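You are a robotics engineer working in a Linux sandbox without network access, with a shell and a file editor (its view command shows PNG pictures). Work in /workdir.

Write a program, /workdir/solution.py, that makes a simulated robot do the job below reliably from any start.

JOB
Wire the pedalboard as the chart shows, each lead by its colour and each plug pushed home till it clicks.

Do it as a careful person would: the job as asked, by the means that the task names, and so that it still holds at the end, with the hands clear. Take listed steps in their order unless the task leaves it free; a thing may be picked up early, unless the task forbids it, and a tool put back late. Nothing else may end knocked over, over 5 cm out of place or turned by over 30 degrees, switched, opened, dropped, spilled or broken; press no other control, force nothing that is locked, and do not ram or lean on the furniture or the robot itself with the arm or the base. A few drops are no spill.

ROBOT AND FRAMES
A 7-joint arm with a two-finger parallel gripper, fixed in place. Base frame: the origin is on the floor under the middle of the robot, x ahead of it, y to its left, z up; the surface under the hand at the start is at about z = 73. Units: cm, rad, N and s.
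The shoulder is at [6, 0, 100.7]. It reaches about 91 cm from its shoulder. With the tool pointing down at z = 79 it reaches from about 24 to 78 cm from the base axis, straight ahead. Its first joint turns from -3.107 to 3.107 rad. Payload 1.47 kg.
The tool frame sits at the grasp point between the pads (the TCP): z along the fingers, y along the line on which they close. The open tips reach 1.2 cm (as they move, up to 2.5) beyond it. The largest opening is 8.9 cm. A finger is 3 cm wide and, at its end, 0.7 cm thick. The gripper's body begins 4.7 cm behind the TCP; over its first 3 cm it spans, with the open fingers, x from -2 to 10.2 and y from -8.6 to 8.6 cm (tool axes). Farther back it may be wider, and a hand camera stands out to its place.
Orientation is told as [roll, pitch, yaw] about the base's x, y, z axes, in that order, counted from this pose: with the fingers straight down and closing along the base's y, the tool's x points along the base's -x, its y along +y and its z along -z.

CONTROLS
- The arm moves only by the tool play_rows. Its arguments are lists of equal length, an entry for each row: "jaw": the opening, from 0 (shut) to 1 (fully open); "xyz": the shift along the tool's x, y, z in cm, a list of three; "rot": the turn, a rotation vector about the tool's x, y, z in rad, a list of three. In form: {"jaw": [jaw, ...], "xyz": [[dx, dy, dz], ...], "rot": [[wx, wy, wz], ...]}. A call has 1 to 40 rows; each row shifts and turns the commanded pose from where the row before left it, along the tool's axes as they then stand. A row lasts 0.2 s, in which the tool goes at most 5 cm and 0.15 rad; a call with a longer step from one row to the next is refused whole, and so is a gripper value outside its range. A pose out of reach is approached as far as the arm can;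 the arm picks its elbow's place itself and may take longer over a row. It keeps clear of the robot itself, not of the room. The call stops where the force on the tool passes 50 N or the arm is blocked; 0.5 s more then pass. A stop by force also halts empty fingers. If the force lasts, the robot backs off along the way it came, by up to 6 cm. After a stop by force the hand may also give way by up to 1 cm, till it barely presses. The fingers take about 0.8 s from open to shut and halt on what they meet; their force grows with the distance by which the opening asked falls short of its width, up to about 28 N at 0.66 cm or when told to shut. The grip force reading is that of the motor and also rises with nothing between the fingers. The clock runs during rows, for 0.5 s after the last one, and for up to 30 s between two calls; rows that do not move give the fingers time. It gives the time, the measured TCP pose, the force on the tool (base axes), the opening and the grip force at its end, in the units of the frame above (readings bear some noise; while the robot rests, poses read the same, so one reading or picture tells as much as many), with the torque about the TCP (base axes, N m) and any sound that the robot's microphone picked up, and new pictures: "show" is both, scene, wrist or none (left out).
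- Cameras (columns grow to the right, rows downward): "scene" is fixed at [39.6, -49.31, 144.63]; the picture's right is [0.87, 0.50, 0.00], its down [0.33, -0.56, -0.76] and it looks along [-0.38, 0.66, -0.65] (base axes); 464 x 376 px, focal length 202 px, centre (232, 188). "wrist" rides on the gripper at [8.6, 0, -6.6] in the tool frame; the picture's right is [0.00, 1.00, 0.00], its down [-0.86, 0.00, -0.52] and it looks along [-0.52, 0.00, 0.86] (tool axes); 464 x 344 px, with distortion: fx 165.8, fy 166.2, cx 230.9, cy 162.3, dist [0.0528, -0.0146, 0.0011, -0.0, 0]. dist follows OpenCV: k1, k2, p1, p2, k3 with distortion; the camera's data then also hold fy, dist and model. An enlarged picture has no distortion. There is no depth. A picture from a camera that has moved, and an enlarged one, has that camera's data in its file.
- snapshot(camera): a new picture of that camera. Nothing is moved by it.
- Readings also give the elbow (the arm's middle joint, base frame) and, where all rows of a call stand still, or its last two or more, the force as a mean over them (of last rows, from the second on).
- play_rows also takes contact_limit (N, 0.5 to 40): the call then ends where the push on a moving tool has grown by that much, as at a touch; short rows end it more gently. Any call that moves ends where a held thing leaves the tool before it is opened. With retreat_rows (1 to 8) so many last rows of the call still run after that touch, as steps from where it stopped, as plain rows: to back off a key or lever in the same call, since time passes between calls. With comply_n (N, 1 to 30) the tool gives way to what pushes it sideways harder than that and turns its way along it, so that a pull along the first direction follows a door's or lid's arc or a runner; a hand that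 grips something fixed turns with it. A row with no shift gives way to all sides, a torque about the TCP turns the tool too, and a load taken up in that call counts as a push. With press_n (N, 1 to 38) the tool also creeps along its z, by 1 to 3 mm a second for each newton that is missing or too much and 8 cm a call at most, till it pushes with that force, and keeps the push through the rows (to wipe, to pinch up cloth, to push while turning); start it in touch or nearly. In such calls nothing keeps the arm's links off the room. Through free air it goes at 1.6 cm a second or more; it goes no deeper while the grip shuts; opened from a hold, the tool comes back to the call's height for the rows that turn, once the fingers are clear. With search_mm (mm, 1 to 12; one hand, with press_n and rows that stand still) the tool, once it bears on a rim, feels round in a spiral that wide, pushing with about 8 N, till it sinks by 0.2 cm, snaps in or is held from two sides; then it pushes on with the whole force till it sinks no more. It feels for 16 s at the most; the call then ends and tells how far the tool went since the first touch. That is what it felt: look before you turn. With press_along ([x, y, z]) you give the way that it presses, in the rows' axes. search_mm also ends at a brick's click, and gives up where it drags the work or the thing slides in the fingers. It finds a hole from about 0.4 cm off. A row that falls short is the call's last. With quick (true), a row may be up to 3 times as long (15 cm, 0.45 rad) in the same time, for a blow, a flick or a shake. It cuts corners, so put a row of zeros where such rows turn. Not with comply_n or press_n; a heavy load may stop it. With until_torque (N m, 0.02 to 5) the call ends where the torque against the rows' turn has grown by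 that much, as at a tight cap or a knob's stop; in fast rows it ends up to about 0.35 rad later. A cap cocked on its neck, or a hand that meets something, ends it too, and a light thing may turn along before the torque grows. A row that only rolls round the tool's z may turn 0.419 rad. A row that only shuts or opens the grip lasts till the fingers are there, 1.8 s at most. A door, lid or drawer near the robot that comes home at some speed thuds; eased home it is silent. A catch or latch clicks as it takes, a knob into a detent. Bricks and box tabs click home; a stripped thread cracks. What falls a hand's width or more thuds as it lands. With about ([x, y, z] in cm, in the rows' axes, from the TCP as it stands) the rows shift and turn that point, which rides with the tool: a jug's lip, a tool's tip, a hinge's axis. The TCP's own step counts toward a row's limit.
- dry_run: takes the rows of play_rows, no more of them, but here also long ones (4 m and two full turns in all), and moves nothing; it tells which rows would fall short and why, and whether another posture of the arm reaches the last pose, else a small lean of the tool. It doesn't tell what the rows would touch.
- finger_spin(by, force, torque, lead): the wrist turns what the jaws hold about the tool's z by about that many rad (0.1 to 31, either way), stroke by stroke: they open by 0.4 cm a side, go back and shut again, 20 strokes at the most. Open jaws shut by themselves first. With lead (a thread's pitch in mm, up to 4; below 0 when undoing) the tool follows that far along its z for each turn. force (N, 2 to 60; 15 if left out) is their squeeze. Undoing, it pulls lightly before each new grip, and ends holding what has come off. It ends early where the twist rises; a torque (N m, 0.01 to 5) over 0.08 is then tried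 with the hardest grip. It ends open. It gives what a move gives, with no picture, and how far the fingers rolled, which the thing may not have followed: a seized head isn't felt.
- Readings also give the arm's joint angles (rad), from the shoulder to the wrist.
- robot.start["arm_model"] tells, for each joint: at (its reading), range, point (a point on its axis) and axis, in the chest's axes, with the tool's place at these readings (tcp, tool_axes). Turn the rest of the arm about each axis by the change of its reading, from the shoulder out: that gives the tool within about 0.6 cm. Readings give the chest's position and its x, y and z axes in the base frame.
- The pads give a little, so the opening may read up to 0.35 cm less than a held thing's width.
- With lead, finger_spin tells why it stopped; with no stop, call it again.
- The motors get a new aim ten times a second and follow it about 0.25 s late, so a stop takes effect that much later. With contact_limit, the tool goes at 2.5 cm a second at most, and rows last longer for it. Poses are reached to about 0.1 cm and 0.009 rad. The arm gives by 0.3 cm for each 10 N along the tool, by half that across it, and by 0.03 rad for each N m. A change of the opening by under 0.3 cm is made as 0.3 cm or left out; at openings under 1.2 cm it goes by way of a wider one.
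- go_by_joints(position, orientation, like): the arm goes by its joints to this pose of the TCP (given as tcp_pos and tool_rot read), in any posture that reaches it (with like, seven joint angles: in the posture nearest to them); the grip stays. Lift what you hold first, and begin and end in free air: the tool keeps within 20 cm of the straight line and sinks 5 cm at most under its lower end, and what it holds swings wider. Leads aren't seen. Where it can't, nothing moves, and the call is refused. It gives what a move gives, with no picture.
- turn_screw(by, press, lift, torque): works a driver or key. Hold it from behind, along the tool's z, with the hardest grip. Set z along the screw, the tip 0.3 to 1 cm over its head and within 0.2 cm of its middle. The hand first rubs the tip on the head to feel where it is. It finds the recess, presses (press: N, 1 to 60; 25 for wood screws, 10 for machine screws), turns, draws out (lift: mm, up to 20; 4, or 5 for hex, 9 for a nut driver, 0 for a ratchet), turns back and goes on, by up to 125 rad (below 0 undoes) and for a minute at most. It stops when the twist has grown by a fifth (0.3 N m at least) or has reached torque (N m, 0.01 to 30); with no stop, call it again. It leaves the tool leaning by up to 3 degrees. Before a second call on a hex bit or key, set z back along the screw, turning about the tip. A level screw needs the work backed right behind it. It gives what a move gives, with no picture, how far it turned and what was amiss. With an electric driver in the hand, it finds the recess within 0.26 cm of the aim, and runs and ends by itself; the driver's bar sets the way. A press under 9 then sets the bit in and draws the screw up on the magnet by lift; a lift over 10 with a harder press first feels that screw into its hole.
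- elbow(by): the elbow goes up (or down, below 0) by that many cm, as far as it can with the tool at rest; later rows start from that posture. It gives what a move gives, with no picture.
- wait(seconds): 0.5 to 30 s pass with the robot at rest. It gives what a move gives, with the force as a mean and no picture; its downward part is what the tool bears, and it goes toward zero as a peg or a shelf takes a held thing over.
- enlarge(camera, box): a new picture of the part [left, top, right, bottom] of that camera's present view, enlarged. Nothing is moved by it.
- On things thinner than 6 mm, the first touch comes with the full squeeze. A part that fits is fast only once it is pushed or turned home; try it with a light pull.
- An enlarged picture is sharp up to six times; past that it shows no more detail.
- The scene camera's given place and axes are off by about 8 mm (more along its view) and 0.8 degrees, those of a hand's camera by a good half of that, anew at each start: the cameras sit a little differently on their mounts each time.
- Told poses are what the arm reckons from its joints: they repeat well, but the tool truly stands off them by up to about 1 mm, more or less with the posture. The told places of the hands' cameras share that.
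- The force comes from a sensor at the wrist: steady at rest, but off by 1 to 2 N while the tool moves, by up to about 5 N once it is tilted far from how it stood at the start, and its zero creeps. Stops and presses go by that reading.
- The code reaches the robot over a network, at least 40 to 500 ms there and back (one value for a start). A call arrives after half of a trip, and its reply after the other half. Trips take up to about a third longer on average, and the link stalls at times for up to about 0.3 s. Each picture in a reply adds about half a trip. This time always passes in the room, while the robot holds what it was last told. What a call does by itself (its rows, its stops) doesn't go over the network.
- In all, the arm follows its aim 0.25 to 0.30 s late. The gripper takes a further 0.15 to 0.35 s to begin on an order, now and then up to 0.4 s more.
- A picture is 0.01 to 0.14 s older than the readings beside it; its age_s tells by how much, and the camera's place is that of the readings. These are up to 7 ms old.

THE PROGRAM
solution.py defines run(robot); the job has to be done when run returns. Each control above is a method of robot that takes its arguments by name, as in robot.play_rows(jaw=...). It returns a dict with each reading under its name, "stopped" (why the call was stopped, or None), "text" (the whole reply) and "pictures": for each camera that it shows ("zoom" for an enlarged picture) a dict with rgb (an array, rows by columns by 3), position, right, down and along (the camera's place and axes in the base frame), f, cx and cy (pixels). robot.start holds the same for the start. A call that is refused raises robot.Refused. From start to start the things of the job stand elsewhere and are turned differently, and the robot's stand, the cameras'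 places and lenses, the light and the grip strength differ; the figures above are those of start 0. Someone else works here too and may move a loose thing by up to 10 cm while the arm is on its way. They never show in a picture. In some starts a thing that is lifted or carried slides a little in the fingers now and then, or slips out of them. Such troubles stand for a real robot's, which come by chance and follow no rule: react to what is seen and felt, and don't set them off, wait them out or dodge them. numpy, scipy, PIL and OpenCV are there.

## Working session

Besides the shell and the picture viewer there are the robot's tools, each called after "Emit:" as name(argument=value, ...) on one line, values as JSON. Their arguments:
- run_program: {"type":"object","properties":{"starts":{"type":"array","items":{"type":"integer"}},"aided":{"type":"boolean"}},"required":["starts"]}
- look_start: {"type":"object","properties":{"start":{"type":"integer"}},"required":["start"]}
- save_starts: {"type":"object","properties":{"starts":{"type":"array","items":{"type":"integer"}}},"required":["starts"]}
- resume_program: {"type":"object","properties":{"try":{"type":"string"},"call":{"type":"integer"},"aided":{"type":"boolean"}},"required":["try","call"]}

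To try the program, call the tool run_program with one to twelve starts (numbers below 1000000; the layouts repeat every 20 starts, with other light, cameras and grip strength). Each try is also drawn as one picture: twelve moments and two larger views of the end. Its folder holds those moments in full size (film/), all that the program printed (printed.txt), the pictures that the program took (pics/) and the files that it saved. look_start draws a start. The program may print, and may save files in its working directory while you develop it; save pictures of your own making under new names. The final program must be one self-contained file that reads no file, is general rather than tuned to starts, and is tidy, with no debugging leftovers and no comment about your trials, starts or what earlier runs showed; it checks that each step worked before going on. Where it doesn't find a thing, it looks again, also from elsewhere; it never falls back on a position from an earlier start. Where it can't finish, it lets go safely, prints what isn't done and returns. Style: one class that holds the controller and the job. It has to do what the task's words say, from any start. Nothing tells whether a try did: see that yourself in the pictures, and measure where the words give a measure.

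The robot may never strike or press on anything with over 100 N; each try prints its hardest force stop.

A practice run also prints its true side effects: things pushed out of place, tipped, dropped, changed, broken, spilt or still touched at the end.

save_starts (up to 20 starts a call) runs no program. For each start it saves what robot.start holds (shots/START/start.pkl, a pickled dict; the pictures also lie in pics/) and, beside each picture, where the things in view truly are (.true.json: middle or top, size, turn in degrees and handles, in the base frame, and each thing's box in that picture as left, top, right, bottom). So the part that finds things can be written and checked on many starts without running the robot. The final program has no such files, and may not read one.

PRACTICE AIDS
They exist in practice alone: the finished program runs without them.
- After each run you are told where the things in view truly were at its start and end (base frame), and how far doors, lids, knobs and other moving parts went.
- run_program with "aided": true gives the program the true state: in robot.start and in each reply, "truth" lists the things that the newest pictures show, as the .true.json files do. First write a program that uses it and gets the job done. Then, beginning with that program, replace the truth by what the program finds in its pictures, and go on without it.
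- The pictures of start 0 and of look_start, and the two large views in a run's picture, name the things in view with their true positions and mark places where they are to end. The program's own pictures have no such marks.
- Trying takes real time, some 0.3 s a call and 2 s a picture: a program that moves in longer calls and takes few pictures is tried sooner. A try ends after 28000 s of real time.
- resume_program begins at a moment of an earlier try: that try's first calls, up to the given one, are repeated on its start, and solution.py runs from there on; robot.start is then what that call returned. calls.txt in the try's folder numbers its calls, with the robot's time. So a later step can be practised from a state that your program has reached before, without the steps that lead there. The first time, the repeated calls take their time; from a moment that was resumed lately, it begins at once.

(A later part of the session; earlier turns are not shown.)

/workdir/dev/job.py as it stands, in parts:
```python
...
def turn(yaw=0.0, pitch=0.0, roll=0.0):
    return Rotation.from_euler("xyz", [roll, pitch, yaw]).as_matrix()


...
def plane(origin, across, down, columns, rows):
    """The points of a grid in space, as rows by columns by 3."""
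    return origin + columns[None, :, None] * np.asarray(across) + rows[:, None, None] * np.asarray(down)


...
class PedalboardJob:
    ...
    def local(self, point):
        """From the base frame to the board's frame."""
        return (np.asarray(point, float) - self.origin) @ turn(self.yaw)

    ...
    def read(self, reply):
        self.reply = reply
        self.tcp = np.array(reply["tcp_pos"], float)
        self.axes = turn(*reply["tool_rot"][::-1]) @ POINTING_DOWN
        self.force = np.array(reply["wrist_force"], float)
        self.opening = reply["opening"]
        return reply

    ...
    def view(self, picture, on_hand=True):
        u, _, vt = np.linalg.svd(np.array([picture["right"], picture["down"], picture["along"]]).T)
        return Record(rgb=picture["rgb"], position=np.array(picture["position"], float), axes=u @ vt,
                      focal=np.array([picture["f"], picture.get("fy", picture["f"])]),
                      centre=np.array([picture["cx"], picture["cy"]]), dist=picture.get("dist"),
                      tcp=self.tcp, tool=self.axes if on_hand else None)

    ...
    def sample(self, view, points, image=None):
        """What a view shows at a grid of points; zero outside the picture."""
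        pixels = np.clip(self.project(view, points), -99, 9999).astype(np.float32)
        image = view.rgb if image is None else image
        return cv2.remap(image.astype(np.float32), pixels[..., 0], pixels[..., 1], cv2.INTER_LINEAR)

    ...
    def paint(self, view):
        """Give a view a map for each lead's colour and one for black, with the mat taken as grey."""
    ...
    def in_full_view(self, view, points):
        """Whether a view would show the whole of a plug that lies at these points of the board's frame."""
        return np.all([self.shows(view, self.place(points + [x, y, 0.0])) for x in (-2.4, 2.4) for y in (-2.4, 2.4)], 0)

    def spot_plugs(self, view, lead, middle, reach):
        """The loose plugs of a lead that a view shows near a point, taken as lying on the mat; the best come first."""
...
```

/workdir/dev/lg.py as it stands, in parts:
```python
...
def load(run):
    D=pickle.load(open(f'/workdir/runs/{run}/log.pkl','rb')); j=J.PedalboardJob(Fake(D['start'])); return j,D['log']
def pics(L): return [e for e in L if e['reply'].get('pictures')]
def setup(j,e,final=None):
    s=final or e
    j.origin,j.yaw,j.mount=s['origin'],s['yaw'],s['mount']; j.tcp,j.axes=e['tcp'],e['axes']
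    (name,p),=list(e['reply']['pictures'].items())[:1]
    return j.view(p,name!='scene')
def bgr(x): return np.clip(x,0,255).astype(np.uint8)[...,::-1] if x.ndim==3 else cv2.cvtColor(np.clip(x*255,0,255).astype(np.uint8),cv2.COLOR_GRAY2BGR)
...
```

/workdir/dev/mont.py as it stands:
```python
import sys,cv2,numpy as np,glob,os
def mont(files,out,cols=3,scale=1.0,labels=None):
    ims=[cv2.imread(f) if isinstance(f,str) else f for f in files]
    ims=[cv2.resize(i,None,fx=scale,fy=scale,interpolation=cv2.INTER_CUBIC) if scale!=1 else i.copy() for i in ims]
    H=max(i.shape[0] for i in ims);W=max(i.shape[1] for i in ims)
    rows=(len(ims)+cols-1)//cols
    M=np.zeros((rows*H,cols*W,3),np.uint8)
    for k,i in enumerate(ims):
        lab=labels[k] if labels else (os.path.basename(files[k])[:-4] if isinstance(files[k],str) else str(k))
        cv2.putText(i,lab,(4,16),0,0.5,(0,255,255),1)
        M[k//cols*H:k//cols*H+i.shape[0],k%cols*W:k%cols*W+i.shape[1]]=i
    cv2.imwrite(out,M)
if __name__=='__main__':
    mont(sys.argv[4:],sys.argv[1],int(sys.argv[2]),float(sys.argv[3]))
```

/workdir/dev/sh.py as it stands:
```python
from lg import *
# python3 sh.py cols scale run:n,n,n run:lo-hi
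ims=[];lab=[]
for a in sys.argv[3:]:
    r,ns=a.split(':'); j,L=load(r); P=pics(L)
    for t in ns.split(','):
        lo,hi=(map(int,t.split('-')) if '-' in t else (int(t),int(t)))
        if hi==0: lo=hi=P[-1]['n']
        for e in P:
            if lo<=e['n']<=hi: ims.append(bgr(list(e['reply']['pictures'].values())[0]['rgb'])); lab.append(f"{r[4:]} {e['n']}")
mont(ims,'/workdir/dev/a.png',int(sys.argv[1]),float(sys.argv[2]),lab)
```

View /workdir/dev/a.png

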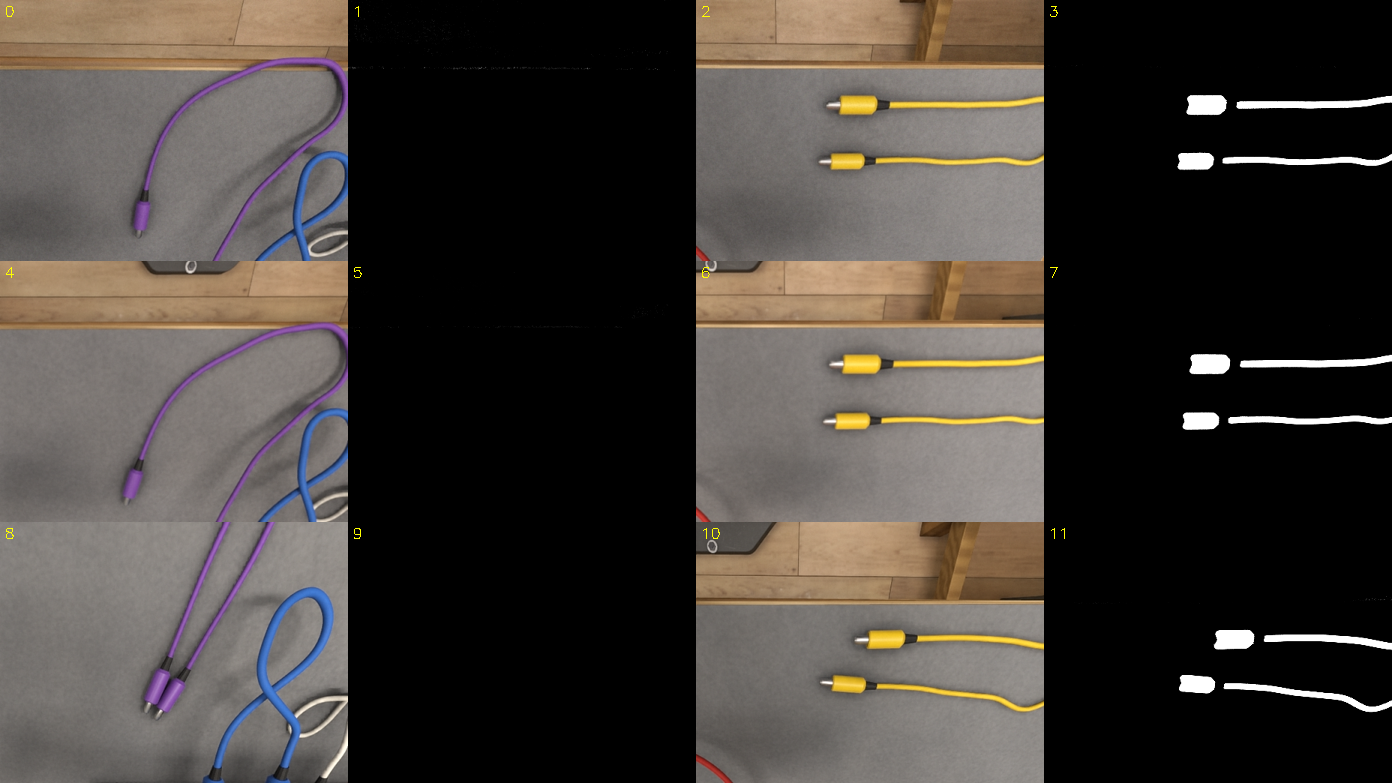

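```bash
cd /workdir/dev && cat > t13.py <<'E'
from lg import *
np.set_printoptions(precision=2,suppress=True,linewidth=200)
ims=[]
j,L=load('011_start23'); P=[e for e in pics(L) if e['n']<140 and 'look_down' in e['stack'] and 'survey' not in e['stack']]
for e,m in zip(P,([-17.3,7.4],[-13.5,7.4],[-9.3,19.1],[-5.5,19.1])):
    v=j.paint(setup(j,e)); lead=J.Record(colour='yellow',kind=J.POWER,free=[1,3],plugged=[],loose=[])
    ims+=[bgr(v.rgb),bgr(v.maps['yellow'])]
    print(e['n'],[(p.centre,p.heading) for p in j.spot_plugs(v,lead,np.array([*m,0]),12)],j.in_full_view(v,np.array([-17.3,22.7,-4.3])))
mont(ims,'a.png',4,0.75)
E
python3 t13.py; grep survey ../runs/011_start23/dev.txt
```

```text
38 [] False
63 [] False
87 [(array([-13.5 ,  22.8 ,  -4.25]), np.float64(-1.5707963267948966)), (array([-13.5 ,  25.9 ,  -4.25]), np.float64(1.5707963267948966))] False
112 [] False
[36 t=73] survey y[-13.5  22.7]h-1.6 y[-17.3  22.7]h-1.6 r[-5.5 19.1]h-1.6 r[-9.3 19.1]h-1.6 w[-13.5   7.2]h1.6 w[-17.3   7.3]h1.6 p[-17.2 -19.7]h1.6 p[-13.5 -19.7]h1.6 b[ -9.3 -20.2]h1.6 b[ -5.5 -20.1]h1.6
```

```bash
cd /workdir/dev && cat > t14.py <<'E'
from lg import *
from scipy.ndimage import gaussian_filter1d as G
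import glob,os
np.set_printoptions(precision=2,suppress=True,linewidth=200)
ims=[];lab=[]
def strip(j,v,held):
    s=np.arange(-3.4,7.0,.025); y=np.arange(-.9,.91,.025)
    return s,j.sample(v,J.plane(j.tcp+j.axes@held,j.axes[:,1],-j.axes[:,0],y,s))
rows=[]
for r,ns in (('010_start0',None),('010_start8',None),('011_start22',None),('011_start27',None)):
    j,L=load(r); row=[]
    for e in pics(L):
        if e['note'].get('held') is None: continue
        v=setup(j,e); s,im=strip(j,v,e['note']['held']); im=bgr(255*(im/255)**.6).copy()
        cv2.putText(im,str(e['n']),(0,12),0,.45,(0,255,255)); row.append(im)
    rows.append(row)
rows=[rows[0][:8]+rows[1][8:20],rows[2][:10]+rows[3][:10]]
cv2.imwrite('a.png',np.vstack([np.hstack(r) for r in rows]))
E
python3 t14.py
```

```text
(no output)
```

View /workdir/dev/a.png

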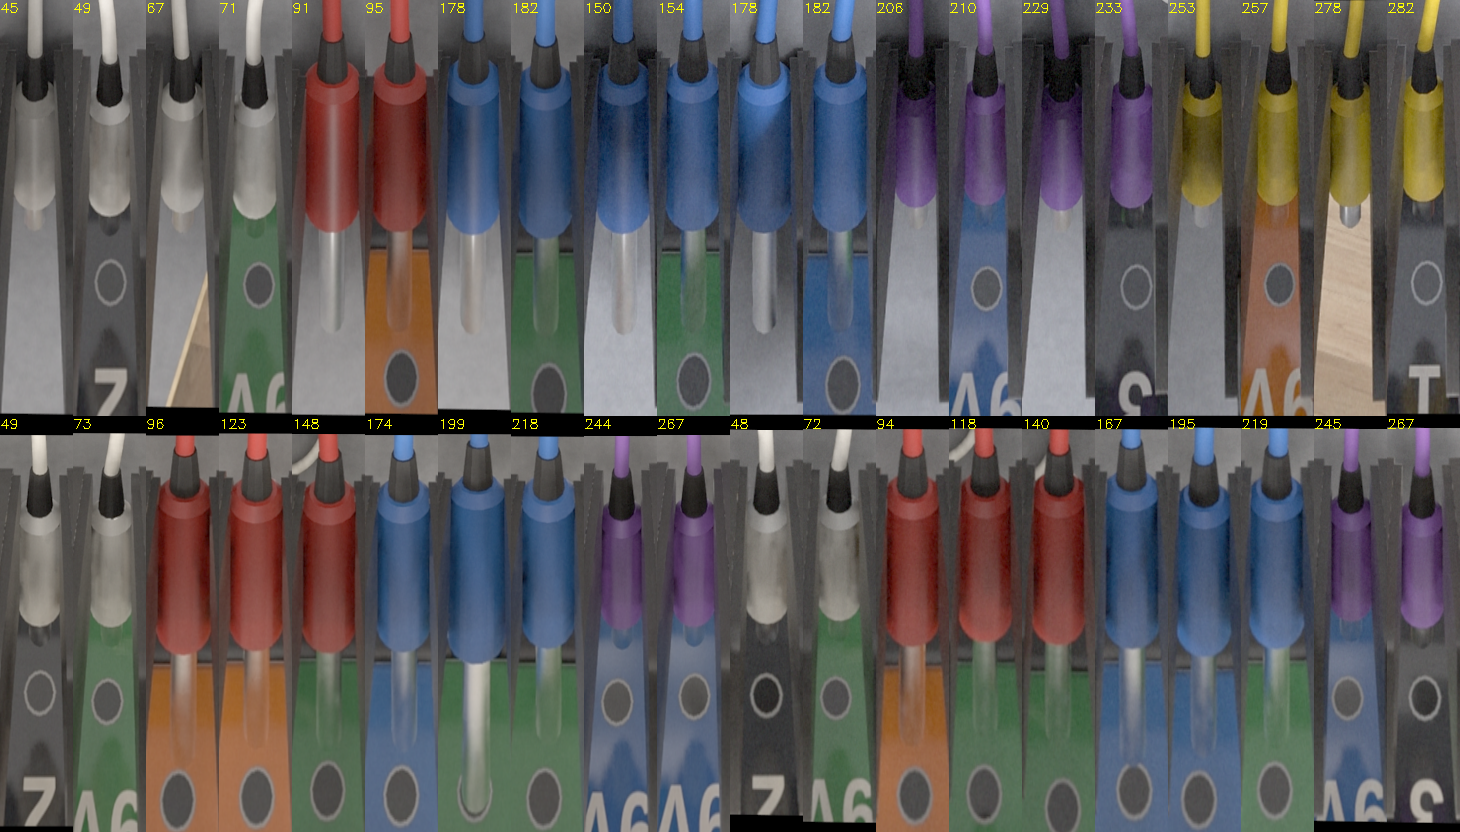

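```bash
cd /workdir/dev && cat > t15.py <<'E'
from lg import *
from scipy.ndimage import gaussian_filter1d as G
import glob,os
np.set_printoptions(precision=2,suppress=True,linewidth=200)
def edges(j,v,k):
    """apparent places, in the tool frame, on the plane z=1.95"""
    c=j.held
    s=np.arange(-3.4,4.0,.02); y=np.arange(-.12,.13,.04)
    im=np.log(j.sample(v,J.plane(j.tcp+j.axes@c,j.axes[:,1],-j.axes[:,0],y,s)).mean(1)+12)
    g=G(im,2.5,axis=0,order=1); out=[]
    for at,f in ((-k.length/2-.55,-g.sum(1)),(-k.length/2+.4,g.max(1)),(k.length/2+.8,np.linalg.norm(g,axis=1))):
        w=np.where(abs(s-at)<.6,f,0); i=w.argmax(); out.append(s[i]+.02*.5*(w[i-1]-w[i+1])/(w[i-1]-2*w[i]+w[i+1]))
    return np.array(out)
A={}
for pat in sys.argv[1:]:
  for r in sorted(glob.glob('/workdir/runs/'+pat+'*')):
    r=os.path.basename(r); j,L=load(r)
    for e in pics(L):
        if e['note'].get('held') is None or not e['reply'].get('truth'): continue
        setup(j,e); j.read(e['reply']); v=j.view(e['reply']['pictures']['zoom']); col=e['note']['colour']; k=J.JACK if col in('red','blue') else J.POWER
        j.held=e['note']['held']; pre=j.local(j.tcp)[2]>0
        c=j.tcp+j.axes@(j.held-[(k.pin-.8)/2,0,0])
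        T=[t for t in e['reply']['truth'] if t['name'].startswith(col) and 'plug' in t['name']]
        t=min(T,key=lambda t:np.linalg.norm(t['centre']-c)); d=(t['centre']-c)@j.axes
        A.setdefault((k.pin,pre),[]).append((r[4:],col[0],e['n'],edges(j,v,k),t['tilt']-90,-d[0],d[2]))
for key,R in A.items():
    E=np.array([x[3] for x in R]); m=np.median(E,0); print(key,len(R),'median',m,'mad',np.median(abs(E-m),0),'len mad',np.median(abs((E-m)[:,2]-(E-m)[:,1])))
    for x in R:
        d=x[3]-m
        if abs(d).max()>.13 or abs(d[2]-d[1])>.07 or abs(x[4])>1: print('   ',*x[:3],d,x[4],f'fwd {x[5]:.2f} down {x[6]:.2f}')
E
python3 t15.py 010 011
```

```text
Traceback (most recent call last):
  File "/workdir/dev/t15.py", line 20, in <module>
    setup(j,e); j.read(e['reply']); v=j.view(e['reply']['pictures']['zoom']); col=e['note']['colour']; k=J.JACK if col in('red','blue') else J.POWER
                ~~~~~~^^^^^^^^^^^^
  File "/workdir/dev/job.py", line 134, in read
    self.tcp = np.array(reply["tcp_pos"], float)
                        ~~~~~^^^^^^^^^^^
KeyError: 'tcp_pos'
```

```bash
cd /workdir/dev && python3 - <<'E'
from lg import *
np.set_printoptions(precision=3,suppress=True,linewidth=200)
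j,L=load('010_start0')
v=j.view(j.robot.start['pictures']['wrist']); print((v.position-j.tcp)@j.axes,(j.axes.T@v.axes).ravel())
for e in pics(L):
    if e['note'].get('held') is None or e['n']>100: continue
    v=setup(j,e); p=e['reply']['pictures']['zoom']; print(e['n'],(v.position-j.tcp)@j.axes,(j.axes.T@v.axes).ravel(),v.focal,v.centre,e['args']['box'])
print({k:v for k,v in p.items() if k!='rgb'}, list(e['reply']))
E
```

```text
[ 8.55  -0.013 -6.67 ] [ 0.    -0.856 -0.517  1.     0.     0.    -0.    -0.517  0.856]
45 [ 8.719 -0.089 -6.67 ] [ 0.001 -0.856 -0.516  1.     0.001  0.001 -0.001 -0.516  0.856] [601.2 601.2] [245.8  -9.7] [185, 165, 269, 263]
49 [ 8.578 -0.021 -6.657] [ 0.    -0.856 -0.517  1.     0.    -0.     0.    -0.517  0.856] [601.2 601.2] [245.8  -9.7] [185, 165, 269, 263]
67 [ 8.722 -0.044 -6.678] [ 0.001 -0.857 -0.516  1.     0.     0.001 -0.001 -0.516  0.857] [607.5 607.5] [245.9  -9.8] [185, 165, 269, 262]
71 [ 8.563 -0.051 -6.67 ] [ 0.002 -0.857 -0.516  1.     0.002 -0.     0.001 -0.516  0.857] [607.5 607.5] [245.9  -9.8] [185, 165, 269, 262]
91 [ 8.576  0.076 -6.675] [ 0.    -0.856 -0.517  1.     0.001 -0.001  0.001 -0.517  0.856] [588.1 588.1] [245.5  15. ] [185, 158, 269, 258]
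95 [ 8.563 -0.069 -6.671] [-0.    -0.856 -0.516  1.    -0.001  0.    -0.    -0.516  0.856] [588.1 588.1] [245.5  15. ] [185, 158, 269, 258]
{'position': array([27.35, 36.21, 87.79]), 'right': array([-0.706,  0.708,  0.   ]), 'down': array([0.607, 0.605, 0.515]), 'along': array([ 0.365,  0.364, -0.857]), 'f': 588.1, 'cx': 245.5, 'cy': 15.0, 'age_s': 0.035} ['stopped', 'text', '1.39 times; it has an f, cx and cy of its own', 'truth', 'pictures']
```

```bash
cd /workdir/dev && python3 - <<'E'
s=open('t15.py').read()
s=s.replace("J.plane(j.tcp+j.axes@c,j.axes[:,1],-j.axes[:,0],y,s)","J.plane(c,[0,1,0],[-1,0,0],y,s)")
s=s.replace("j,L=load(r)\n","j,L=load(r); w=j.view(j.robot.start['pictures']['wrist']); cp,ca=(w.position-j.tcp)@j.axes,j.axes.T@w.axes\n")
s=s.replace("setup(j,e); j.read(e['reply']); v=j.view(e['reply']['pictures']['zoom']);","v=setup(j,e); j.axes=v.axes@ca.T; j.tcp=v.position-j.axes@cp; v.position,v.axes,v.tool=cp,ca,np.eye(3);")
open('t15.py','w').write(s)
E
python3 t15.py 010 011
```

```text
(0.95, np.False_) 36 median [-1.88 -0.8   1.93] mad [0.1  0.09 0.15] len mad 0.03863642360083763
    start0 w 45 [0.09 0.09 0.57] 0 fwd 0.24 down 0.11
    start0 w 67 [0.12 0.12 0.15] 0 fwd 0.19 down 0.01
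    start0 y 306 [0.12 0.11 0.58] 0 fwd 0.18 down 0.12
    start1 y 252 [-0.09 -0.07  0.4 ] 0 fwd -0.01 down 0.04
    start1 y 276 [-0.12 -0.13  0.37] 0 fwd -0.10 down 0.07
    start11 p 198 [0.14 0.13 0.15] 0 fwd 0.30 down 0.06
    start11 p 220 [0.16 0.16 0.19] 0 fwd 0.22 down -0.00
    start11 y 243 [-0.05 -0.05  0.47] 0 fwd -0.10 down 0.06
    start11 y 267 [0.05 0.03 0.54] 0 fwd -0.00 down -0.04
    start2 y 330 [-0.14 -0.15 -0.18] 0 fwd -0.09 down 0.18
    start2 y 355 [-0.15 -0.19 -0.23] 0 fwd -0.17 down 0.19
    start7 y 283 [-0.12 -0.14 -0.2 ] 0 fwd -0.13 down 0.04
    start7 y 307 [-0.13 -0.16 -0.21] 0 fwd -0.10 down 0.04
    start8 w 46 [-0.19 -0.2  -0.24] 0 fwd -0.02 down 0.08
    start8 w 71 [-0.25 -0.28 -0.32] 0 fwd -0.14 down 0.07
    start8 p 206 [-0.16 -0.19 -0.24] 0 fwd -0.02 down 0.08
    start8 p 229 [-0.12 -0.13 -0.17] 0 fwd 0.02 down 0.00
    start8 y 253 [-0.18 -0.2  -0.25] 0 fwd -0.04 down 0.04
    start8 y 278 [-0.23 -0.26 -0.32] 0 fwd -0.20 down 0.08
(0.95, np.True_) 74 median [-1.94 -0.88  1.88] mad [0.1  0.1  0.12] len mad 0.03455466134008045
    start0 w 49 [0.17 0.16 0.15] 0 fwd 0.09 down 0.05
    start0 w 71 [0.19 0.21 0.21] 0 fwd 0.13 down 0.00
    start0 p 240 [0.17 0.17 0.63] 0 fwd 0.13 down 0.07
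    start0 p 263 [0.17 0.18 0.19] 0 fwd 0.11 down -0.02
    start0 y 310 [0.17 0.17 0.17] 0 fwd 0.17 down 0.06
    start1 p 232 [0.07 0.12 0.14] 0 fwd 0.13 down -0.01
    start11 w 49 [0.17 0.16 0.2 ] 0 fwd 0.20 down -0.01
    start11 w 72 [0.14 0.1  0.13] 0 fwd 0.11 down 0.08
    start11 p 202 [0.13 0.14 0.22] 1 fwd 0.15 down 0.03
    start11 p 224 [0.22 0.24 0.28] 0 fwd 0.20 down -0.02
    start11 y 247 [0.01 0.03 0.5 ] 0 fwd -0.06 down 0.08
    start11 y 271 [0.13 0.11 0.15] 0 fwd 0.03 down -0.01
    start2 p 288 [0.15 0.15 0.62] 0 fwd 0.19 down 0.13
    start2 p 311 [0.23 0.22 0.22] 0 fwd 0.24 down 0.06
    start2 y 359 [-0.17 -0.16 -0.11] 2 fwd -0.03 down 0.22
    start7 p 242 [0.13 0.11 0.05] 0 fwd 0.20 down 0.01
    start8 w 50 [-0.19 -0.19 -0.22] 1 fwd 0.01 down 0.10
    start8 w 75 [-0.18 -0.2  -0.27] 0 fwd -0.07 down 0.04
    start8 p 210 [-0.09 -0.11 -0.17] 0 fwd 0.06 down 0.05
    start8 y 257 [-0.16 -0.15 -0.16] 1 fwd -0.08 down -0.01
    start8 y 282 [-0.15 -0.17 -0.24] 0 fwd 0.03 down 0.01
    start20 w 69 [0.14 0.14 0.07] 0 fwd 0.14 down -0.04
    start20 p 243 [0.2  0.18 0.13] 0 fwd 0.25 down -0.06
    start20 p 266 [ 0.06  0.05 -0.03] 0 fwd 0.06 down -0.03
    start20 p 316 [0.27 0.29 0.24] 0 fwd 0.34 down -0.03
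    start20 y 356 [-0.01 -0.01  0.46] 0 fwd -0.02 down -0.04
    start22 p 244 [-0.01 -0.01  0.45] 0 fwd -0.01 down 0.05
    start22 p 267 [-0.06 -0.06  0.4 ] 0 fwd -0.10 down 0.00
    start23 w 74 [-0.12 -0.14 -0.18] 0 fwd -0.02 down 0.11
    start23 y 246 [-0.12 -0.15 -0.19] 0 fwd 0.05 down 0.12
    start23 y 270 [-0.19 -0.21 -0.23] 0 fwd -0.13 down 0.12
    start24 w 49 [-0.26 -0.27 -0.32] 0 fwd -0.09 down 0.02
    start24 w 74 [-0.25 -0.28 -0.33] 0 fwd -0.09 down 0.04
    start24 p 201 [-0.15 -0.19 -0.23] 0 fwd -0.04 down 0.04
    start24 y 271 [-0.13 -0.17 -0.2 ] 0 fwd -0.03 down -0.00
    start24 y 295 [-0.12 -0.15 -0.19] 0 fwd 0.05 down 0.10
    start30 w 48 [-0.1  -0.11 -0.13] 0 fwd -0.01 down 0.11
    start30 w 72 [-0.18 -0.22 -0.25] 0 fwd -0.13 down 0.04
    start30 p 196 [-0.15 -0.15 -0.2 ] 0 fwd -0.09 down 0.06
    start30 y 264 [-0.14 -0.16 -0.18] 0 fwd -0.10 down 0.03
(3.0, np.False_) 27 median [-2.24 -1.15  2.57] mad [0.07 0.06 0.09] len mad 0.03610972126945855
    start0 r 91 [-0.13 -0.14 -0.17] 0 fwd -0.10 down 0.05
    start11 r 117 [0.18 0.17 0.23] 0 fwd 0.24 down 0.01
    start11 b 171 [0.08 0.09 0.15] 0 fwd -0.04 down -0.01
    start2 r 94 [-0.21 -0.22 -0.25] 0 fwd -0.21 down 0.14
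    start7 r 93 [-0.12 -0.15 -0.26] 0 fwd -0.17 down -0.03
    start8 r 95 [-0.21 -0.25 -0.29] 0 fwd -0.11 down -0.03
    start8 r 123 [-0.14  0.1  -0.24] 0 fwd 0.03 down 0.01
    start8 b 150 [-0.18 -0.2  -0.23] 0 fwd -0.04 down 0.02
    start8 b 178 [-0.14 -0.14 -0.18] 0 fwd -0.06 down -0.01
(3.0, np.True_) 49 median [-2.34 -1.28  2.44] mad [0.07 0.06 0.07] len mad 0.02796168693341272
    start0 b 182 [0.11 0.13 0.16] 0 fwd 0.07 down 0.04
    start1 r 125 [0.15 0.17 0.24] 0 fwd 0.06 down -0.07
    start1 b 153 [0.07 0.1  0.15] 0 fwd 0.14 down -0.02
    start1 b 181 [0.09 0.13 0.21] 0 fwd 0.03 down -0.08
    start11 r 95 [0.07 0.09 0.15] 0 fwd 0.04 down -0.03
    start11 r 121 [0.27 0.29 0.36] 0 fwd 0.13 down 0.02
    start11 b 148 [0.18 0.19 0.27] 0 fwd 0.09 down 0.04
    start11 b 175 [0.19 0.23 0.32] 0 fwd 0.08 down -0.05
    start2 b 233 [0.16 0.17 0.18] 0 fwd 0.15 down 0.07
    start7 r 97 [-0.01 -0.03 -0.13] 0 fwd -0.01 down -0.00
    start8 r 99 [-0.11 -0.12 -0.16] 0 fwd -0.06 down -0.04
    start20 r 169 [0.12 0.15 0.13] 0 fwd 0.14 down -0.10
    start20 b 193 [0.15 0.16 0.13] 0 fwd 0.12 down -0.04
    start22 r 96 [-0.17 -0.15  0.03] 4 fwd -0.09 down 0.00
    start22 b 199 [-0.33 -0.27  0.35] 11 fwd -0.08 down -0.25
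    start22 b 218 [-0.12 -0.12 -0.16] -1 fwd -0.28 down 0.01
    start23 r 97 [-0.19 -0.18 -0.19] 0 fwd -0.09 down 0.08
    start24 b 149 [-0.22 -0.22 -0.25] 0 fwd -0.10 down -0.02
    start27 r 118 [ 0.   -0.04 -0.13] 0 fwd 0.27 down 0.12
    start27 b 167 [-0.21 -0.18  0.03] 5 fwd 0.09 down -0.11
    start27 b 195 [0.19 0.18 0.2 ] 0 fwd 0.27 down -0.04
```

```bash
cd /workdir/dev && python3 - <<'E'
from lg import *
np.set_printoptions(precision=2,suppress=True,linewidth=200)
j,L=load('011_start20')
for e in L[282:293]:
    if e['name']!='play_rows': continue
    j.origin,j.yaw=e['origin'],e['yaw']; j.read(e['reply']); R=J.turn(j.yaw)
    print(' ',e['n'],e['stack'][1:3],j.local(j.tcp),j.force@R,j.opening,e['reply']['grasp_force'],e['reply']['stopped'])
E
python3 sh.py 4 0.75 011_start20:275-302
```

```text
  283 ['go', 'take'] [ -8.21 -15.43   1.8 ] [ 0.42 -0.    0.  ] 1.98 0.0 None
  284 ['go', 'take'] [ -8.09 -15.54  -2.  ] [ 1.13 -0.29  3.5 ] 1.98 0.1 None
  285 ['go', 'open_to'] [ -8.17 -15.69  -2.02] [-1.06 -0.78  2.3 ] 1.06 27.4 None
  287 ['move_held', 'carry_to'] [ -8.24 -15.44  -1.53] [-0.42  0.   -0.2 ] 0.99 28.3 stopped in row 2: the held thing left the tool; the commanded pose is now the measured one
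  288 ['move_held', 'set_down'] [ -8.88 -15.25  -0.25] [-0.5  -0.49  0.  ] 1.03 28.2 None
  289 ['go', 'set_down'] [ -8.89 -15.32  -0.82] [ 0.07 -0.07 -0.1 ] 0.99 28.1 stopped in row 4: the force on the tool changed by as much as was asked; the commanded pose now lies on the row's line, as far along as the tool got
  290 ['go', 'let_go'] [ -8.9  -15.32  -0.82] [-0.07 -0.07 -0.2 ] 0.99 28.0 None
  291 ['go', 'open_to'] [ -8.89 -15.32  -0.81] [ 0.21 -0.07  0.3 ] 1.94 0.1 None
  292 ['let_go', 'set_down'] [ -9.15 -15.3    5.14] [ 0.28 -0.    0.  ] 1.94 0.1 None
  293 ['go', 'travel'] [ -9.18 -15.34  13.93] [ 0.21 -0.07 -0.4 ] 1.94 0.1 None
```

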